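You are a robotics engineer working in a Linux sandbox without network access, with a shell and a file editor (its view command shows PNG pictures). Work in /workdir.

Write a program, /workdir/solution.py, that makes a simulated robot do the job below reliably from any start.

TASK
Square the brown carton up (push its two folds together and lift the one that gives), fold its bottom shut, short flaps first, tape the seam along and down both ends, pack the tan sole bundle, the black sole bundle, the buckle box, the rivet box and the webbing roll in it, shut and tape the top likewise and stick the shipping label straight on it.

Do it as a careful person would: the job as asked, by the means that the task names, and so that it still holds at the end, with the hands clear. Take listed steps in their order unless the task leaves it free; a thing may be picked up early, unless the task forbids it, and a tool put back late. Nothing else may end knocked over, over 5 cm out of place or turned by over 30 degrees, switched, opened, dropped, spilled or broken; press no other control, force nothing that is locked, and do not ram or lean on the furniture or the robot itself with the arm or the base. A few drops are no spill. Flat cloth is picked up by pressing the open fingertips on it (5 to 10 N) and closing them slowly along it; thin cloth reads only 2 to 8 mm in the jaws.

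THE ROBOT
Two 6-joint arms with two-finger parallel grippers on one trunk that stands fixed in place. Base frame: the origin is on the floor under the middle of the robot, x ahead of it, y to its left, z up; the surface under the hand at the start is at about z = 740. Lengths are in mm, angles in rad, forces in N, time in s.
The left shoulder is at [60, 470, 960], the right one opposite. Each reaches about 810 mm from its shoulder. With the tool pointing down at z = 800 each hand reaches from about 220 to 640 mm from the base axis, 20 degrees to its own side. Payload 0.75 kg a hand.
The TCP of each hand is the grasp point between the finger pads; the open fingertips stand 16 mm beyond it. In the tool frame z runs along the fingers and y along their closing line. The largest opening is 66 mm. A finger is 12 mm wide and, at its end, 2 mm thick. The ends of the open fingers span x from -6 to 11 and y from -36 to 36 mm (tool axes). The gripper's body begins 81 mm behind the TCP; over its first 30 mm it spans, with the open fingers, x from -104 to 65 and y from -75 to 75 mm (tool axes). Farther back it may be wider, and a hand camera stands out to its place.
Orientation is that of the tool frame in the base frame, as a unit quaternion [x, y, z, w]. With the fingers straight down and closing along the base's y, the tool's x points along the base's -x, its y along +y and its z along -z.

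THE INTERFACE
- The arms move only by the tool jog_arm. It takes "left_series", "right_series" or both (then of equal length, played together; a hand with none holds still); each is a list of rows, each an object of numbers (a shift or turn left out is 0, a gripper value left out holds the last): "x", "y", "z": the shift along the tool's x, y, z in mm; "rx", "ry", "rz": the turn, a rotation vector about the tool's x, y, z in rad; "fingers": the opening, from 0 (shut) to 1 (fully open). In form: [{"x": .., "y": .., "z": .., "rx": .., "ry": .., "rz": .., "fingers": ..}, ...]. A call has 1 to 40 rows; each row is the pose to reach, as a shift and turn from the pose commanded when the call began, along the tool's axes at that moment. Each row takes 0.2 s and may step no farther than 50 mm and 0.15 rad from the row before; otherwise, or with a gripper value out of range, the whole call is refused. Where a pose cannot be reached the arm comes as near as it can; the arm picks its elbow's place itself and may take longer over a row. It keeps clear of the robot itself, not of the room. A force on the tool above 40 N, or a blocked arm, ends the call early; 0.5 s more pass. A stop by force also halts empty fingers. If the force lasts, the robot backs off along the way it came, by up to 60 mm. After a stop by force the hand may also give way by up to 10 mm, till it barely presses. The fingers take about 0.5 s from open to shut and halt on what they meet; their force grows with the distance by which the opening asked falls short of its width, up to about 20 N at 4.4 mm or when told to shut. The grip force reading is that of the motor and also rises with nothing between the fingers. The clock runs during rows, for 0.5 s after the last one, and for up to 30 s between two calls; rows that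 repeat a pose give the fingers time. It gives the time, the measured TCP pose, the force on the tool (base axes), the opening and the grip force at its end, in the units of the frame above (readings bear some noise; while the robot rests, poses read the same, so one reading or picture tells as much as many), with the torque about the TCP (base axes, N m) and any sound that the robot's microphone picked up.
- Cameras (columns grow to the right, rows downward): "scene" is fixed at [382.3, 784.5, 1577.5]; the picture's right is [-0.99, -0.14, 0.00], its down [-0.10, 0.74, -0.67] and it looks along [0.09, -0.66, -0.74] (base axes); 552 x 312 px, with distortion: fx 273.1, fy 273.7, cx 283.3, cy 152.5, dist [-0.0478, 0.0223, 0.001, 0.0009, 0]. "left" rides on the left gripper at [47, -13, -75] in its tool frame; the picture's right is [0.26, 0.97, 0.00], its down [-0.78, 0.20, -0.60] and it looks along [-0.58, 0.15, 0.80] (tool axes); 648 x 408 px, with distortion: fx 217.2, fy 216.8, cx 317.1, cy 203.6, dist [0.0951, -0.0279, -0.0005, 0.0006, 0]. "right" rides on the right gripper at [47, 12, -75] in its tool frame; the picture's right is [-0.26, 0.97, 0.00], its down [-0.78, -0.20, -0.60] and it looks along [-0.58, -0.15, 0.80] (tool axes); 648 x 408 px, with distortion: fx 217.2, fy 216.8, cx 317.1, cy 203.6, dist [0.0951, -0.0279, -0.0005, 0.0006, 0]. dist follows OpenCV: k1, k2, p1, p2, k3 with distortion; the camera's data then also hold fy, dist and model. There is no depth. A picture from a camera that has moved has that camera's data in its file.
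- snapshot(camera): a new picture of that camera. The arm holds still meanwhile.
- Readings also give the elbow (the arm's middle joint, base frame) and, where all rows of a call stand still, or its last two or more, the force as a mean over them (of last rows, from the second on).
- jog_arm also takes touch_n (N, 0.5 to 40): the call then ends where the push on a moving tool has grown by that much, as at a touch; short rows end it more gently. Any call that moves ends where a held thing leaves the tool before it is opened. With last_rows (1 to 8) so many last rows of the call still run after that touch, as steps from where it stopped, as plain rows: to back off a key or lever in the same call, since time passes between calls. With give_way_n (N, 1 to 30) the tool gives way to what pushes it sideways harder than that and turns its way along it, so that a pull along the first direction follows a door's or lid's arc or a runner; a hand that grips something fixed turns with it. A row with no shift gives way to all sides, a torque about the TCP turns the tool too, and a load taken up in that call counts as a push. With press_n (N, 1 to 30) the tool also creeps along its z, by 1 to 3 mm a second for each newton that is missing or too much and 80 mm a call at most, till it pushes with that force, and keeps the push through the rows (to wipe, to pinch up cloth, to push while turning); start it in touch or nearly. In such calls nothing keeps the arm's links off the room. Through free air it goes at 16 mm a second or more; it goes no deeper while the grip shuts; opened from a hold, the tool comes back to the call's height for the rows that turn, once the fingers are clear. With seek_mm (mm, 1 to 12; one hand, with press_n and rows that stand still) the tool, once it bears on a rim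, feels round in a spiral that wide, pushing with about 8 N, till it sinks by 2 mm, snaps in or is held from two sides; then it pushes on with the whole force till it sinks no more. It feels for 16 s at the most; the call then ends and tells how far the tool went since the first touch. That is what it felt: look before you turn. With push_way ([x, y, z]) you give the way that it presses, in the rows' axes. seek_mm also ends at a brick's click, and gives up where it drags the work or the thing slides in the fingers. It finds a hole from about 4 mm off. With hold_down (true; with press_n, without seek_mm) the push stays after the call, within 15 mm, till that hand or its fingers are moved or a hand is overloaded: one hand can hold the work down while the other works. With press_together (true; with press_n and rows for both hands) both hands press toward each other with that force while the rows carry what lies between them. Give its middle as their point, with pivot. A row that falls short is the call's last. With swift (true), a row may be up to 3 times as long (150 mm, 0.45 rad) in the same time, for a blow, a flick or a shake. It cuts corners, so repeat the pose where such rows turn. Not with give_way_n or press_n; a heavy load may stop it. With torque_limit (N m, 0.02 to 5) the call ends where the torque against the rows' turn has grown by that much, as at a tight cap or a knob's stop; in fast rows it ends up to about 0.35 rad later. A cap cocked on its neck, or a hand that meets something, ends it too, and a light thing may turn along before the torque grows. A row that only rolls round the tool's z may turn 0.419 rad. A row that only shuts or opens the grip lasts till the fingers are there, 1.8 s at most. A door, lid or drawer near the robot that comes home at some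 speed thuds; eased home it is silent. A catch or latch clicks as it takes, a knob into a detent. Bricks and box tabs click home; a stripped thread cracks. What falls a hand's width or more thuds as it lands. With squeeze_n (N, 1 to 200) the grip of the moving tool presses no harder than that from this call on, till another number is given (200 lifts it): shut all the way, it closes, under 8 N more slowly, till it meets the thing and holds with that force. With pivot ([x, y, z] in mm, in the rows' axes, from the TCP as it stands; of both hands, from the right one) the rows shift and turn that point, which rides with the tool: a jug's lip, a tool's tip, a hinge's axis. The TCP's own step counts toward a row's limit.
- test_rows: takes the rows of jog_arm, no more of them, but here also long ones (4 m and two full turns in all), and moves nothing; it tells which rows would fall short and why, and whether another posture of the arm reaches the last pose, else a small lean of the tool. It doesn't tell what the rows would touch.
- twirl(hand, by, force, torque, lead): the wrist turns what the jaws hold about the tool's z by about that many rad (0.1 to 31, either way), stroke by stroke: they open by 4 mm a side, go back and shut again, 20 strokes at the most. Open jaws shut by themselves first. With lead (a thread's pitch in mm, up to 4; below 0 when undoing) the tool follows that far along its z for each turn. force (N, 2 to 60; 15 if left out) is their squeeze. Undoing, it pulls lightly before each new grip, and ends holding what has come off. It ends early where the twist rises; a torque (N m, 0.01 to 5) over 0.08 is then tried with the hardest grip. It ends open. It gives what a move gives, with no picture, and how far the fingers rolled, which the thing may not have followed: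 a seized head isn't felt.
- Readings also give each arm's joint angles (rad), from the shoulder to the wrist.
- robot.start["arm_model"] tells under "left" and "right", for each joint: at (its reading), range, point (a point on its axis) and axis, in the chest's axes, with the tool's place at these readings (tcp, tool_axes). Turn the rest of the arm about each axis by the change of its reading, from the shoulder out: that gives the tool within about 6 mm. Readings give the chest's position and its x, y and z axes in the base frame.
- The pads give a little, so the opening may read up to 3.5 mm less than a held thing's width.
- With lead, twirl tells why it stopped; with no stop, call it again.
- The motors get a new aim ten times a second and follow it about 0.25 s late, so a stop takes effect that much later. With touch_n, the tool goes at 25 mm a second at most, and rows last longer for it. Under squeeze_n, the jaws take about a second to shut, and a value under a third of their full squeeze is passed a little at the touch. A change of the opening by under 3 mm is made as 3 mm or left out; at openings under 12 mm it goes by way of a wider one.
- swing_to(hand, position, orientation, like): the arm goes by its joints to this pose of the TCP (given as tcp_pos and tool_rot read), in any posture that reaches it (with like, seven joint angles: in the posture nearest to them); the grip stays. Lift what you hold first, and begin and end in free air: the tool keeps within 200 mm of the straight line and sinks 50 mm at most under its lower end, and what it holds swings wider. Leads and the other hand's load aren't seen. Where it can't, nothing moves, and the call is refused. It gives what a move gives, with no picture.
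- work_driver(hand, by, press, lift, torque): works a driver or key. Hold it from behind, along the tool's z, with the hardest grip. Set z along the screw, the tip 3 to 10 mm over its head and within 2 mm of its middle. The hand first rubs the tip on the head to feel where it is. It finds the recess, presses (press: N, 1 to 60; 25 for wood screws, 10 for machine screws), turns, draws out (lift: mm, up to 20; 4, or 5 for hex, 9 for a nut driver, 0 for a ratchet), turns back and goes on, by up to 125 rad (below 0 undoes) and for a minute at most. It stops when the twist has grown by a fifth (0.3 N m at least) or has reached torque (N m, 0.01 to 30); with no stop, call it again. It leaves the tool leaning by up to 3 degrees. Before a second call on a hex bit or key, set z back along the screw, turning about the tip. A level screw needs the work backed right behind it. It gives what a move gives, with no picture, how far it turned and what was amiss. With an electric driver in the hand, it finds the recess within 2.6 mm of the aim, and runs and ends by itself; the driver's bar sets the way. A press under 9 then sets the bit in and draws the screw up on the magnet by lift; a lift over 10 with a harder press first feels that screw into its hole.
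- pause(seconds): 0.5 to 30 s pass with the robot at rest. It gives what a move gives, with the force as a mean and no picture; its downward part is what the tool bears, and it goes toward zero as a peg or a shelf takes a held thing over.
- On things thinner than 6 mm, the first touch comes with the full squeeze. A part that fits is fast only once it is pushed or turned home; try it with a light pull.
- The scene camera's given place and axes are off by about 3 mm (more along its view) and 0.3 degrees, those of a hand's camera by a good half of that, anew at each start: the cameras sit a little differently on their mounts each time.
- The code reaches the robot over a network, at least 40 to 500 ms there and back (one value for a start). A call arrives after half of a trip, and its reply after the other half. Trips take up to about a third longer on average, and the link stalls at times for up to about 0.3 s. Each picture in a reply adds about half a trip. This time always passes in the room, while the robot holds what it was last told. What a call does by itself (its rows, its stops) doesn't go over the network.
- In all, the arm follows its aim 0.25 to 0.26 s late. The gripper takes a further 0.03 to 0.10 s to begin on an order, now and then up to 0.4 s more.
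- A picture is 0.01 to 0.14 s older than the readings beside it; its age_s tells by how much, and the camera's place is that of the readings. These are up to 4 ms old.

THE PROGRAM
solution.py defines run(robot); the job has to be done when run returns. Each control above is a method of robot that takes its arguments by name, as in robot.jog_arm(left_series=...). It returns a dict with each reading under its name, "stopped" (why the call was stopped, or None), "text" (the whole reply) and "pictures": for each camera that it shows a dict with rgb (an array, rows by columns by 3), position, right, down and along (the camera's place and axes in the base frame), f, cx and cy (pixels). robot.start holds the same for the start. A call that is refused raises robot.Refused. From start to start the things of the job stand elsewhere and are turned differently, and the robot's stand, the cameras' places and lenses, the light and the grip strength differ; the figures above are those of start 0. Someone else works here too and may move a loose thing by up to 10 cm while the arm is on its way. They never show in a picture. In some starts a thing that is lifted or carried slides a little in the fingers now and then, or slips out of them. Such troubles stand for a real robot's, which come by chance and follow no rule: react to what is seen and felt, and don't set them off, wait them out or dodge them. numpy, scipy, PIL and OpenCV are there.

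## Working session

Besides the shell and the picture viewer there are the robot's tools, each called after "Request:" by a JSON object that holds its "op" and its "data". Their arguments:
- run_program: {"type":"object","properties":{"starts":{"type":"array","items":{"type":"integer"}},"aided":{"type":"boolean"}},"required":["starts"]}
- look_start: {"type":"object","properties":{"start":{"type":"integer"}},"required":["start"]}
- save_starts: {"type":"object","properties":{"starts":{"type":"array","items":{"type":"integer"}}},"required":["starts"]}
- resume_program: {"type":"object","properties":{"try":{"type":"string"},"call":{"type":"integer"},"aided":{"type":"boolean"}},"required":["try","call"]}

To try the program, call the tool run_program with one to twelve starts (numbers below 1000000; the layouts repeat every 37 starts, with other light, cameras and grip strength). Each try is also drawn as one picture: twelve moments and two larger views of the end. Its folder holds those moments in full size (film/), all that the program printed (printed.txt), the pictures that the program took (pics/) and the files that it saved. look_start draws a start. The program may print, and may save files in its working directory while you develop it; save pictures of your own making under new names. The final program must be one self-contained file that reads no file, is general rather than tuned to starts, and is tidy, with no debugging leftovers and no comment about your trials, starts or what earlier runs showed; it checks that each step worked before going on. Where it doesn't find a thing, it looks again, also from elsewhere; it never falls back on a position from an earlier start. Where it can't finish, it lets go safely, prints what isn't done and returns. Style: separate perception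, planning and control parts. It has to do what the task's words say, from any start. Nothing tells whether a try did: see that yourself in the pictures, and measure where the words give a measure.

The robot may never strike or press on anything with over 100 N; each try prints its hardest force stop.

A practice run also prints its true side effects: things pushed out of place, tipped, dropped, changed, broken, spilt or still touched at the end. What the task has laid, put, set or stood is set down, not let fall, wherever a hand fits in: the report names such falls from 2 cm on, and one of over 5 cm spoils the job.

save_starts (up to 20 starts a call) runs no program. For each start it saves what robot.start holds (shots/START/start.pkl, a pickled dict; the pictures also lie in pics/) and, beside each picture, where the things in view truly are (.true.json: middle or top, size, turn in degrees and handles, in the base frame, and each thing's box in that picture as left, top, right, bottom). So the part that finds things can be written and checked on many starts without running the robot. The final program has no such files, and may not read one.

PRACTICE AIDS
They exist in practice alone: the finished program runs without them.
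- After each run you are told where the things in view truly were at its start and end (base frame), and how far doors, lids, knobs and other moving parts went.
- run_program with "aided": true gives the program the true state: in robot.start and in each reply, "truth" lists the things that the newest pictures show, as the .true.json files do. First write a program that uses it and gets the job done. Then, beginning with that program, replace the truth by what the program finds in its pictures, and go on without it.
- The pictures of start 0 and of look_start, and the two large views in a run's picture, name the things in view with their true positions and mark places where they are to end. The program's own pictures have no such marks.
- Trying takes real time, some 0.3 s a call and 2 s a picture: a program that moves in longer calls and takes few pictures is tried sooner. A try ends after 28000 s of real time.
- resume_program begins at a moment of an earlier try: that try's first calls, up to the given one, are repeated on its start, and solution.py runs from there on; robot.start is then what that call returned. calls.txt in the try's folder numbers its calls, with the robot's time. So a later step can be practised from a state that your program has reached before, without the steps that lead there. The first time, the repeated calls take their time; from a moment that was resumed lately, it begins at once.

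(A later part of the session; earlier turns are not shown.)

```bash
cd /workdir; cat src/job.py
```

```text
# ======================================================================
# Looking
# ======================================================================

SURVEY = [(380, 400, 1060, 0, 0, 0), (400, 110, 950, 20, -90, -30), (500, 110, 890, 20, -30, -30), (400, 110, 890, 0, -120, 90),
          (350, 230, 890, 40, 0, 0), (500, 350, 950, 40, -30, 120), (350, 350, 890, 40, -150, 30)]
FROM_ABOVE = [(330, 80, 180), (260, 70, 90), (330, 72, 0), (400, 75, 270)]
FROM_THE_SIDES = [{'left': (380, 35, 85), 'right': (380, 30, 110)}, dict.fromkeys(SIDE, (450, 60, 130))]


def look_from(rig, side, target, distance, elevation, azimuth):
    arm = rig.arms[side]
    obstacles = rig.bench.obstacles() + rig.arms[OTHER[side]].boxes()
    rig.travel(side, lookout(side, target, distance, elevation, azimuth, obstacles, arm.load), None if arm.holds else 66)


def survey(rig):
    """Calibrate the arms and cameras on what lies on the table, and note where it lies."""
    views = []
    for left, right in zip(range(7), (0, 4, 5, 6, 1, 2, 3)):
        rig.move(leaning('left', *SURVEY[left]), leaning('right', *SURVEY[right]), free=True, fingers=66)
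        views += [rig.look(camera) for camera in ('left', 'right', 'scene')[:2 if left % 3 else 3]]
    rig.eyes.find_rolls(views)
    rig.calibrate(views, search_table(views), (24, 18, 12, 8, 5, 3))
    found = rig.calibrate(views, search_table(views), (12, 8, 5, 3))
    rig.bench = Bench(found)
    for side, board in rig.bench.boards.items():
        steep = []
        for way, ahead in zip(FROM_ABOVE, (0, 70)):
            look_from(rig, side, board[:3, 3] + (ahead, 0, 50), *way)
            steep.append(rig.look(side))
        found.update(search_things(steep, BELONGS[side], rig.bench, board[:3, 3]))
        views += steep
    found['flat'] = right_way_round(views, found['flat'])
    rig.bench = Bench(rig.calibrate(views, found, (8, 5, 3, 3)))
    for name in BELONGS['left'] + BELONGS['right']:
        if name not in rig.bench.places:
            look_for(rig, name)


def look_for(rig, name):
    """Search for a thing from above its board, and then from above the table between the boards."""
    bench = rig.bench
    side = 'left' if name in BELONGS['left'] else 'right'
    board, between_boards = bench.boards[side][:3, 3], vec(bench.carton.x, bench.carton.y + 170 * SIDE[side], TABLE_Z)
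    for middle, way in [(middle, way) for way in FROM_ABOVE for middle in (board, between_boards)]:
        with suppress(Trouble):
            look_from(rig, side, middle + vec(0, 0, 50), *way)
            found = search_things([rig.look(side)], [name], bench, middle)
            if found:
                return bench.places.update(found)
    raise Trouble(f'the {name} is not to be seen')


def home_in(rig, side, name, choose_grip, opening):
    """Bring a hand down to just above a thing, watching that thing on the way; returns the chosen cant and grip."""
    bench = rig.bench
    for _ in range(4):
        if name not in bench.places:
            look_for(rig, name)
        aimed, taking = bench.places[name], choose_grip()
        expect(taking is not None, f'the hand has no room to take the {name}')
        grip = taking[0] @ taking[1]
        rig.travel(side, shift(z=105) @ aimed @ grip, opening)
        for height in (105, 45):
            rig.go(side, shift(z=height) @ bench.places[name] @ grip, speed=100, free=True)
            seen = refine([rig.look(side)], name, bench.places.pop(name))
            if seen is None:
                break
            bench.places[name] = bench.grounded(name, seen)
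            if np.linalg.norm((seen - aimed)[:3, 3]) > 15:
                break
        else:
            return taking
    raise Trouble(f'the {name} does not stay where it was seen')


def carton_views(rig, *sides):
    """Pictures from some hands and the fixed camera, with what the hands hold blanked."""
    held = [place(arm.pose, box) for arm in rig.arms.values() for box in arm.load]
    return [rig.look(camera).without(held) for camera in (*sides, 'scene')]


def inspect(rig):
    """Look at the carton from three sides, unless that was the last thing done; notes and returns how it stands."""
    bench = rig.bench
    if bench.seen_at == rig.reply['t']:
        return bench.carton
    for ways in FROM_THE_SIDES:
        for side, way in ways.items():
            look_from(rig, side, bench.carton.middle, *way)
        views = carton_views(rig, *SIDE)
        for expected in dict.fromkeys((bench.carton, bench.last_seen)):
            carton, agreement = find_carton([view.without(bench.things(*bench.packed)) for view in views], expected)
            if agreement > 0.58:
                bench.carton = bench.last_seen = carton
                bench.views, bench.seen_at = views, rig.reply['t']
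                return carton
    raise Trouble('the carton is not to be made out')


def confirm(rig, *sides):
    """Make sure from close by that the carton is still where it was seen."""
    for view in carton_views(rig, *sides):
        expect(card_share(view.without(rig.bench.things()), rig.bench.carton) > 0.6, 'the carton has moved')


# ======================================================================
# Handling
# ======================================================================

NO_PUSH = dict.fromkeys(SIDE, (0, 0, 0))


def make_way(rig, side, T):
    """Take a hand away if it is near where the other one is to go."""
    if gap(np.concatenate([hand_points(T, 66), hand_points(T @ shift(z=-55), 66)]), rig.arms[side].boxes()) < 30:
        rig.travel(side, home(side))


def approach(rig, poses, width):
    """Bring both hands, one after the other, to poses in free air beside the carton."""
    make_way(rig, 'right', poses['left'])
    for side in SIDE:
        rig.travel(side, poses[side], width)
    rig.settle(*SIDE)
    confirm(rig, *SIDE)


def pinch(rig, side, T, opening=30.0):
    """Go to a flap and shut the fingers on it."""
    rig.travel(side, T @ shift(z=-52), opening)
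    rig.settle(side)
    confirm(rig, side)
    rig.go(side, T, speed=80, free=True)
    rig.grip(**{side: 0})
    expect(1.2 < rig.arms[side].width < 6, f'the {side} hand has missed the flap')


def release(rig, *sides, opening=18.0, back=50.0):
    """Open the fingers and draw them back."""
    rig.set_down = {}
    rig.grip(**dict.fromkeys(sides, opening))
    rig.move(**{side: rig.arms[side].goal @ shift(z=-back) for side in sides}, speed=100, push=NO_PUSH)


def shift_flat(rig, goal, force=6.0):
    """Take the flat carton between the hands by two opposite edges and slide it to another place."""
    bench = rig.bench
    way, lifted = sliding_way(bench, goal)
    holds = ((-90, 25), (90, -25)) if lifted else [(turn, along) for turn in (0, -90, 90, 180) for along in (0, -35, 35, -75, -110)]
    shares = [{side: [(side, *hold, lean) for lean in (0, 20, -20, 35, -35)] for side in SIDE} for hold in holds]
    hands = choose_both(shares, lambda option: [edge_hook(option[0], stage, *option[1:]) for stage in way],
                        [bench.obstacles('carton')] * len(way), dict.fromkeys(SIDE, 66), 10, 'shift the carton')

    def both(stages, off=0.0, up=0.0):
        return {side: [shift(z=up) @ edge_hook(side, stage, *hands[side][1:], off) for stage in stages] for side in SIDE}

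    def pushes(stage):
        return {side: place(rz(stage.yaw + hands[side][1]), (0, -SIDE[side] * force, 0)) for side in SIDE}

    def at(stage, off, up):
        return {side: poses[0] for side, poses in both([stage], off, up).items()}

    approach(rig, at(way[0], 10, 40), 66)
    rig.move(**at(way[0], 10, 16), speed=80, free=True)
    rig.rehearse(at(way[0], 12, 3), at(way[0], 5, 0))
    rig.move(**at(way[0], -1, 0), speed=15)
    rig.move(**at(way[0], -1, 0), push=pushes(way[0]))
    for stage in way:
        bench.carton, rig.set_down = stage, at(stage, -1, 0)
        rig.move(**at(stage, -1, 48 * lifted), speed=60, push=pushes(stage))
        expect(np.linalg.norm(rig.arms['left'].lag + rig.arms['right'].lag) < 24, 'the flat carton has caught on something')
    rig.set_down = {}
    rig.move(**at(goal, -1, 0), speed=30)
    rig.move(**at(goal, 7, 0), speed=40, push=NO_PUSH)
    rig.move(**at(goal, 8, 40))


def open_tube(rig):
    """Push the two folds together, lift the right one, and bend the tube far past square so that it stays open."""
    tube, left, right = rig.bench.carton, rig.arms['left'], rig.arms['right']
    slide, shear = np.clip((tube.y + 170) / 138, 0.5, 1), max(tube.shear, 2)
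    C = tube.frame @ shift(y=slide * WIDTH * (1 - cos(shear)))

    def hooks(back_off, up=0.0):
        return {side: shift(z=up) @ T for side, T in zip(SIDE, opening_stage(C, shear, heights, slide, back_off))}

    def span():
        return np.linalg.norm(place(left.pose, (0, 33, TIP)) - place(right.pose, (0, -33, TIP)))

    def follow(angles, forces, speed, rows=2):
        for angle, force in zip(angles, forces):
            if angle >= shear:
                L, R, way = opening_stage(C, angle, heights, slide)
                rig.move(L, R, speed=speed, rows=rows, push={'left': -force * way * (1, 1, 0), 'right': force * way})

    wide = np.clip(hook_room(rig.bench, tube), 7, 13)
    for heights in ((2, 8.5), (1.5, 10), (1, 7), (3, 8.5)):
        approach(rig, hooks(wide, 40), 66)
        rig.move(**hooks(wide, 16), speed=80, free=True)
        rig.rehearse(hooks(wide, 3), hooks(5))
        rig.move(**hooks(-1.5), speed=12)
        follow((shear,), (8,), 10, rows=5)
        before = span()
        if abs(before - np.hypot(LENGTH + WIDTH * cos(shear), WIDTH * sin(shear))) < 8:
            follow((4, 6, 10, 13, 16, 23, 30), (12, 16, 18, 18, 17, 16, 15), 40)
            if shear > 15 or before - 25 < span() < before - 3:
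                break
            follow((16, 10, shear), (12, 10, 4), 40)
        rig.move(**{side: [hooks(5)[side], hooks(wide, 40)[side]] for side in SIDE}, speed=40, push=NO_PUSH)
    else:
        raise Trouble('neither fold gives')
    follow((45, 60, 72, 82), (15, 14, 12, 10), 60)
    C = C @ shift(y=9 - slide * WIDTH * (1 - cos(82)))
    lean = choose('right', range(0, 31, 6), lambda lean: [notch(C, angle, lean) for angle in (96, 115, 134)], [], 66,
                  what='bend the tube')

    def lean_on(angle, down, across, **other_hand):
        pushes = {'right': place(rz(tube.yaw), (0, across, -down)), **dict.fromkeys(other_hand, (0, 0, 0))}
        rig.move(right=notch(C, angle, lean), **other_hand, speed=50, rows=3, push=pushes)

    lean_on(88, 20, 7)
    lean_on(96, 20, 6, left=shift(*place(rz(tube.yaw), (0, 12, 4))) @ left.goal @ shift(z=-25))
    rig.bench.carton = Tube(*C[:2, 3], tube.yaw, 96)
    rig.travel('left', home('left'))
    rig.bench.carton = rig.bench.carton.changed(shear=56)
    for stage in ((106, 16, 4), (118, 12, 3), (134, 11, 2)):
        lean_on(*stage)
    rig.wait(5)
    for stage in ((115, 8, 1), (95, 6, 1), (75, 4, 1), (60, 2, 0), (48, 0, 0)):
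        lean_on(*stage)
    rig.go('right', [shift(y=-10, z=up) @ right.goal for up in (15, 90)], free=True)


def stand_carton(rig, spot):
    """Take the empty carton by a long flap and stand it where another one stands; a lying tube opens further as it hangs."""
    bench, carton = rig.bench, rig.bench.carton
    lying = isinstance(carton, Tube)
    hanging = carton.changed(shear=max(carton.shear, 80)) if lying else carton
    goal = spot.changed(carton.flaps, shear=hanging.shear)

    def way(option):
        name, grip, swerve = option
        about = shift(*place(inv(hanging.crease(name)), hanging.middle))
        start, end = (stage.crease(name) @ about for stage in (carton, goal))
        high = shift(z=930 - start[2, 3] if lying else 15) @ start, shift(z=45 if lying else 15) @ end
        stages = [turned(between(*high, share, 0), swerve * sin(180 * share)) for share in np.linspace(0, 1, 16 if lying else 4)]
        return [on_flap(carton, name, ry(-9 * lying) @ grip)] + [T @ inv(about) @ ry(carton.flaps[name]) @ grip
                                                                 for T in stages + [shift(z=8) @ end, shift(z=-2) @ end]]

    def checked(option):
        poses = way(option)
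        return [poses[0] @ shift(z=-52), *poses, poses[-1] @ shift(z=-50)]

    def grips(side):
        return [(name, grip, SIDE[side] * (tilt - 15) * lying) for tilt in (25, 35, 15, 45, 55) for name in (('back',) if lying else LONG)
                for along in ((45, 15, -15, -45) if lying else (0,)) for grip in flap_grips(carton, name, side, along * SIDE[side], 44, (tilt,))]

    obstacles = [bench.obstacles()] * 2 + [bench.obstacles('carton')] * 19
    side, option = choose_hand({side: grips(side) for side in ('right', 'left')}, checked, obstacles, 54, 'take the carton')
    poses = way(option)
    rig.travel(OTHER[side], home(OTHER[side]))
    pinch(rig, side, poses[0], 54 if lying else 40)
    rig.set_down = {side: poses[1::-1]}
    rig.go(side, poses[1:-2], speed=120, free=True)
    rig.set_down, bench.carton = {side: poses[-2:]}, goal
    expect(rig.arms[side].width > 1.2, 'the carton has slipped from the fingers')
    rig.go(side, poses[-2], speed=50)
    rig.go(side, poses[-1], speed=25)
    release(rig, side, opening=30)


def bend(rig, angles, rest, force, alongs=(0,), width=0.0):
    """Push the long flaps, one with each hand, to some angles in turn; they are expected to come to rest at `rest`."""
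    carton = rig.bench.carton
    strokes = list(zip([carton.flaps] + [dict.fromkeys(LONG, angle) for angle in angles], angles))

    def stroke(start, end, shares):
        way = np.sign(end - start['front'])
        return [(carton.changed({name: start[name] + k * (end - start[name]) for name in LONG}), way) for k in shares]

    def pose(stage, option, off=0.0):
        (bent, way), (name, along, pointing) = stage, option
        along += place(inv(carton.crease(name)), carton.middle)[1]
        return pressing(bent, name, bent.flaps[name], pointing, way, along, off=off, width=width)

    def both(stages, off=0.0):
        return {side: [pose(stage, hands[side], off)[0] for stage in stages] for side in SIDE}

    checked = [stage for start, end in strokes for stage in stroke(start, end, (0, 0.5, 1))]
    shares = [{side: [(name, along, T) for T in (astride() if width else pointings((15, 30, 45)))] for side, name in zip(SIDE, order)}
              for along in alongs for order in (LONG, LONG[::-1])]
    hands = choose_both(shares, lambda option: [pose(stage, option, 14)[0] for stage in checked],
                        [rig.bench.obstacles('carton') + bent.solids() for bent, _ in checked],
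                        dict.fromkeys(SIDE, width), what='bend the flaps')
    approach(rig, {side: pose(checked[0], hands[side], 14)[0] for side in SIDE}, width)
    for start, end in strokes:
        stages = stroke(start, end, np.linspace(0, 1, 5))
        rig.move(**both(stages[:1]), speed=40, push=NO_PUSH)
        rig.move(**both(stages[1:]), speed=60, push={side: force * pose(stages[-1], hands[side])[1] for side in SIDE})
< truncated lines 304-494 >
...go('right', T, speed=30)
    rig.go('right', T, push={'right': (0, 0, -force)})


def lift_off(rig, ways=((0, -30, 50),)):
    """Take the right hand off the carton and on by one of some shifts in the rim's frame."""
    T, rig.set_down = rig.arms['right'].goal, {}
    rig.go('right', shift(z=8) @ T, speed=40, push=NO_PUSH)
    ends = [shift(*rig.bench.carton.rim[:3, :3] @ way) @ T for way in ways]
    rig.go('right', choose('right', ends, lambda end: [end], [], 0, what='draw back'))


def steady(rig, T):
    """Bring the shut right hand in from the side and hold the carton down with it."""
    rig.travel('right', shift(*rig.bench.carton.rim[:3, :3] @ (0, -30, 50)) @ T, 0)
    hold_down(rig, T)


class Taping:
    """Runs the gun up the right end, along the seam and down the left end while the right hand holds the carton.

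    The tape rips audibly as it comes off the roll and snaps as it is cut."""

    WALL, TOP = LENGTH / 2 + CARD + ROLLER, ROLLER + 2.5

    def __init__(self, rig):
        self.rig, self.bench, self.rim = rig, rig.bench, rig.bench.carton.rim

    def at(self, along, height, lean):
        return self.rim @ gun_at(along, height, lean) @ inv(self.rig.arms['left'].held)

    def lag(self):
        """How far the roller is from where it was sent, in the rim's frame."""
        arm = self.rig.arms['left']
        return ((arm.pose - arm.goal) @ arm.held)[:3, 3] @ self.rim[:3, :3]

    def roll(self, stations, speed, forward=0.0, up=0.0):
        """Take the roller through (along, height, lean) with a push; returns what was heard."""
        self.rig.go('left', [self.at(*station) for station in stations], speed=speed,
                    push={'left': self.rim[:3, :3] @ (forward, 0, up)})
        return self.rig.reply['text']

    def press_on_end(self, along, height, lean, forward, up=0.0):
        """Set the roller on an end wall and go on until tape comes off; returns how far along that was."""
        self.roll([(along, height, lean)], 20)
        for along in along + np.sign(forward) * vec(0, 4, 8):
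            if 'rip' in self.roll([(along, height, lean)], 20, forward, up):
                break
        return along

    def shut_flaps(self):
        ahead = holding_shut(self.bench)
        self.rig.travel('right', shift(z=70) @ ahead, 66)
        self.rig.settle('right')
        confirm(self.rig, 'right')
        hold_down(self.rig, ahead)
        self.bench.carton = self.bench.carton.changed(dict.fromkeys(WALLS, 90.0))

    def up(self):
        self.rig.travel('left', self.at(-150, -43, 0))
        self.rig.go('left', self.at(-138, -43, 0), speed=40, free=True)
        self.rig.settle('left')
        wall = self.press_on_end(-self.WALL, -43, 0, 9)
        self.roll([(wall, -20, 0)], 30, 9, 2)
        self.roll([(wall, 2, 0)], 30, 6, 2)
        self.roll([(-121, 12, 2), (-112, 18, 4)], 25, 2)
        for along in (-96, -84):
            self.roll([(along, 19, 5)], 30)
            self.roll([(along, self.TOP, 5)], 25, 0, -9)
            self.roll([(-70, self.TOP, 5)], 30, 0, -10)
            if self.lag()[0] > -18:
                return
            self.roll([(-108, 24, 5)], 40)
        raise Trouble('the roller does not get over the edge')

    def along(self):
        passing = [box for along in (-75, -20, 40) for box in boxes_of('gun', self.rim @ gun_at(along, 14, 8))]
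        beside = choose('right', steadying(self.bench.carton), lambda T: [T], self.bench.obstacles() + passing, 0, 20, 'hold the carton')
        lift_off(self.rig, ((10, -120, 25), (-15, -120, 20), (-40, -115, 15)))
        steady(self.rig, beside)
        self.roll([(0, self.TOP, 10), (90, self.TOP, 35)], 50, 0, -9)
        self.roll([(108, self.TOP, 60)], 30, 0, -8)

    def down(self):
        self.roll([(120, 11, 74)], 25, 0, -5)
        for wall in self.WALL + vec(0, 10, 20):
            self.roll([(wall + 8, 6, 77), (wall + 8, -12, 77)], 30)
            if self.lag()[2] < 12:
                break
        wall = self.press_on_end(wall, -12, 77, -10, -2)
        self.roll([(wall, -36, 77)], 15, -10, -2)
        low = -38 - np.clip(self.lag()[2], 0, 12)
        self.roll([(wall, low, 77)], 15, -10, -2)
        self.roll([(wall, low, 50)], 40, -5)
        for lean in (42, 37, 32, 27):
            wall += np.clip(self.lag()[0] + 9, -10, 0)
            if 'snap' in self.roll([(wall + 0.4 * (44 - lean), low - 1, lean)], 25, -6):
                break
        self.roll([(self.WALL + 32, low - 1, lean)], 40)

    def run(self):
        for stage in (self.shut_flaps, self.up, self.along, self.down):
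            stage()
        lift_off(self.rig)


def peel_label(rig):
    """Pinch the label's loose end and draw it off its feeder."""
    bench, arm = rig.bench, rig.arms['left']
    seen = None
    if 'label' in bench.places:
        look_from(rig, 'left', bench.places['label'][:3, 3], 190, 70, 180)
        seen = refine([rig.look('left')], 'label', bench.places.pop('label'))
    if seen is None:
        look_for(rig, 'label')
    bench.feeder = E = bench.places.setdefault('label', seen)
    rig.travel('left', E @ LABEL_GRIP @ shift(z=-45), 24)
    rig.settle('left')
    rig.go('left', E @ LABEL_GRIP, speed=40, free=True)
    rig.settle('left')
    rig.grip(left=0)
    arm.carry('label', inv(LABEL_GRIP) @ shift(-44) @ ry(24) @ shift(44))
    del bench.places['label']
    rig.go('left', [E @ shift(back, 0, up) @ LABEL_GRIP for back, up in ((-15, 4), (-35, 12), (-55, 30), (-70, 55), (-70, 100))],
           speed=30)


def lay_label(rig):
    """Set the hanging label's free end on the carton's top, lay the rest down after it and slip the fingers out."""
    carton, arm = rig.bench.carton, rig.arms['left']
    rig.travel('left', label_at(carton, -25, 115, 20))
    rig.go('left', label_at(carton, -25, 100, 20), free=True)
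    rig.settle('left')
    confirm(rig, 'right')
    rig.go('left', [label_at(carton, *station) for station in ((-25, 78, 20), (-37, 60, 20), (-48, 38, 20), (-54, 22, 22), (-56, 12, 24))],
           speed=30)
    arm.carry()
    rig.go('left', label_at(carton, -56, 17, 24), fingers=14, rows=4)
    rig.go('left', label_at(carton, -76, 17, 24), speed=20)
    rig.go('left', label_at(carton, -100, 30, 24), speed=30)


def wipe_label(rig, label, force=5.0):
    """Stroke the label down with the shut fingertips, from its middle towards its ends, while the carton is held."""
    lanes = [[(0, across), (way * 52, across)] for across in (0, 15, -15, 30, -30) for way in (1, -1)]

    def pose(pointing, spot, off=0.0):
        return touching(pointing, place(label, (*spot, 0)), vec(0, 0, -1), off)

    beside = choose('right', steadying(rig.bench.carton), lambda T: [T], rig.bench.obstacles(), 0, 20, 'hold the carton')
    pointing = choose('left', pointings((0, 15, 30)), lambda pointing: [pose(pointing, lane[1], 12) for lane in lanes[-4:]],
                      rig.bench.obstacles() + hand_boxes(beside, 16), 0, what='wipe the label')
    make_way(rig, 'left', beside)
    steady(rig, beside)
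    rig.travel('left', pose(pointing, (0, 0), 25), 0)
    rig.go('left', pose(pointing, (0, 0)), speed=30)
    rig.go('left', pose(pointing, (0, 0)), push={'left': (0, 0, -force)})
    rig.go('left', [pose(pointing, spot) for lane in lanes for spot in (*lane, lane[0])], speed=70)
    rig.go('left', pose(pointing, lanes[-1][0], 30), speed=60, push=NO_PUSH)
    lift_off(rig)


# ======================================================================
# The job.  Each step begins with a look, so that it can be taken up again after trouble.
# ======================================================================

def square_up(rig):
    bench = rig.bench
    tube = inspect(rig) if rig.again else bench.carton
    if isinstance(tube, Tube) and tube.shear < 40:
        for _ in range(4):
            goal = opening_place(bench, tube)
            if tube.shear > 8 or tube.near(goal, 18, 8) and hook_room(bench, tube) > min(5, hook_room(bench, goal) - 4):
                break
            shift_flat(rig, goal)
            tube = inspect(rig)
        open_tube(rig)
        expect(inspect(rig).shear > 35, 'the tube has fallen flat again')
    if isinstance(bench.carton, Tube):
        stand_carton(rig, folding_place(bench, Carton(0, 0, 0, 80)))
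        expect(not isinstance(inspect(rig), Tube), 'the carton has not been stood up')


def put_in_place(rig, spot, suits=lambda carton: True):
    """See to it that the open carton stands at a place."""
    for _ in range(2):
        if not (inspect(rig).near(spot, 12, 6) and suits(rig.bench.carton)):
            stand_carton(rig, spot)


def longs_folded(carton):
    """Whether the long flaps lean in far enough to keep the short ones down."""
    least, most = sorted(carton.flaps[name] for name in LONG)
    return least > 10 and most > 28


def take_to_taping(rig):
    """See to it that the long flaps are folded and the carton stands where the gun can follow its seam."""
    for last in (False, False, True):
        carton = inspect(rig)
        goal = taping_place(rig.bench, carton)
        if longs_folded(carton) and carton.near(goal, 25, 8) and gun_reaches(carton):
            return
        expect(not last, 'the long flaps do not stay folded')
        fold_long_flaps(rig, goal)


def fold_shut(rig):
    bench = rig.bench
    if max(inspect(rig).flaps[name] for name in LONG) < 25 and not bench.packed:
        put_in_place(rig, folding_place(bench, bench.carton))
    for name in SHORT:
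        flaps = inspect(rig).flaps
        if flaps[name] < 50:
            if rig.again or not all(-14 < flaps[long] < 3 for long in LONG):
                bend(rig, (20, -15), -4, 4, width=54)
                inspect(rig)
            rig.again = False
            fold_short_flap(rig, name)
            expect(inspect(rig).flaps[name] > 50, f'the {name} short flap has sprung back')
    take_to_taping(rig)


def bare_spots(rig):
    """How many places along the seam and down its ends show no tape, and how many show some."""
    carton = inspect(rig)
    contrasts = tape_contrasts(rig.bench.views, carton)
    return np.sum(contrasts < 0.09), np.sum(contrasts > 0.2)


def is_shut(rig):
    return min(inspect(rig).flaps[name] for name in LONG) > 75 and bare_spots(rig)[1] > 1


def tape_seam(rig):
    bench = rig.bench
    for _ in range(2):
        if not is_shut(rig):
            bench.carton = bench.carton.changed({name: min(bench.carton.flaps[name], 52) for name in LONG})
            take_to_taping(rig)
            if min(inspect(rig).flaps[name] for name in LONG) < 47:
                bend(rig, (92,), 51, 7, (35, -35))
            expect(gun_reaches(inspect(rig)), 'the carton has turned out of reach of the gun')
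        elif not bare_spots(rig)[0]:
            return
        if not rig.arms['left'].holds:
            pick_up(rig, 'left', 'gun', lambda: (np.eye(4), GUN_GRIP), 46, 200)
        check_gun(rig)
        Taping(rig).run()
        put_back(rig, 'left')
    expect(is_shut(rig), 'the tape does not hold the seam')
    if bare_spots(rig)[0]:
        print('Not done: the tape seems to leave a part of a seam bare')


def turn_over(rig):
    carton = inspect(rig)
    if carton.legs:
        spot = packing_place(rig.bench)
        flip(rig, [spot] + [free_place(rig.bench, spot, (x, -45, yaw)) for yaw in (90, 102, 114) for x in (380, 420)])
        expect(not inspect(rig).legs, 'the carton has not been turned over')


def open_wide(rig):
    put_in_place(rig, packing_place(rig.bench), partial(packing_room, rig.bench))
    if max(inspect(rig).flaps[name] for name in LONG) > -32:
        bend(rig, (-80,), -41, 6, width=36)
        expect(max(inspect(rig).flaps[name] for name in LONG) < -28, 'the long flaps have sprung back')


def pack(rig, name):
    bench = rig.bench

    def choose_grip():
        return packing_grip(bench, name, bench.carton)[0]

    if rig.again:
        inspect(rig)
    if name in bench.places and not choose_grip():
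        open_wide(rig)
    rig.travel('left', home('left'))
    if not rig.arms['right'].holds:
        if name in bench.taken and name not in bench.places and is_packed(rig, name):
            return
        pick_up(rig, 'right', name, choose_grip, 66, 12)
    put_in(rig)
    expect(is_packed(rig, name), f'the {name} is not to be seen in the carton')


def label_on_top(rig):
    """The label's pose on the carton's top, or None."""
    carton = inspect(rig)
    return refine(rig.bench.views, 'label', carton.rim @ shift(-5, LABEL_ACROSS - 2, CARD / 2), (16, 10, 6, 3))


def stick_label(rig):
    label = label_on_top(rig)
    if label is None:
        if not rig.arms['left'].holds:
            peel_label(rig)
        lay_label(rig)
        label = label_on_top(rig)
    expect(label is not None, 'the label is not on the carton')
    wipe_label(rig, label)
    label = label_on_top(rig)
    if label is None or abs(wrap(heading(label) - rig.bench.carton.yaw, 180)) > 6:
        print('Not done: the label does not seem to be straight')


def clear_hands(rig):
    for side in SIDE:
        rig.travel(side, home(side))


def recover(rig):
    """After trouble: set down what the hands hold, but for the label, and draw them back."""
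    way_down, rig.set_down = rig.set_down, {}
    with suppress(Trouble):
        if len(way_down) < 2:
            rig.move(**{side: arm.goal for side, arm in rig.arms.items()}, push={side: (0, 0, 0) for side in SIDE if side not in way_down})
        if way_down:
            rig.move(**way_down, speed=60, push=NO_PUSH if len(way_down) == 1 else None)
    for side, arm in reversed(rig.arms.items()):
        with suppress(Trouble):
            if arm.holds not in (None, 'label'):
                rig.wait(1.5)
                if arm.width > 12:
                    put_back(rig, side)
                    continue
                arm.carry()
            if not arm.holds:
                release(rig, side, opening=min(66, arm.width + 16))


STEPS = [('finding the things', survey), ('squaring the carton up', square_up), ('folding the bottom shut', fold_shut),
         ('taping the bottom', tape_seam), ('turning the carton over', turn_over), ('opening the top wide', open_wide),
         *[(f'packing the {name}', partial(pack, name=name)) for name in GOODS],
         ('shutting the top', fold_shut), ('taping the top', tape_seam), ('sticking the label on', stick_label)]


def carry_out(rig, step, tries=4):
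    for attempt in range(tries):
        try:
            rig.again = attempt > 0
            step(rig)
            return True
        except Trouble as trouble:
            print(f'Trouble: {trouble}')
            recover(rig)
    return False


def run(robot):
    rig = Rig(robot)
    for done, (_, step) in enumerate(STEPS):
        if not carry_out(rig, step):
            print('Not done:', ', '.join(what for what, _ in STEPS[done:]))
            break
    if rig.bench:
        carry_out(rig, clear_hands)
```

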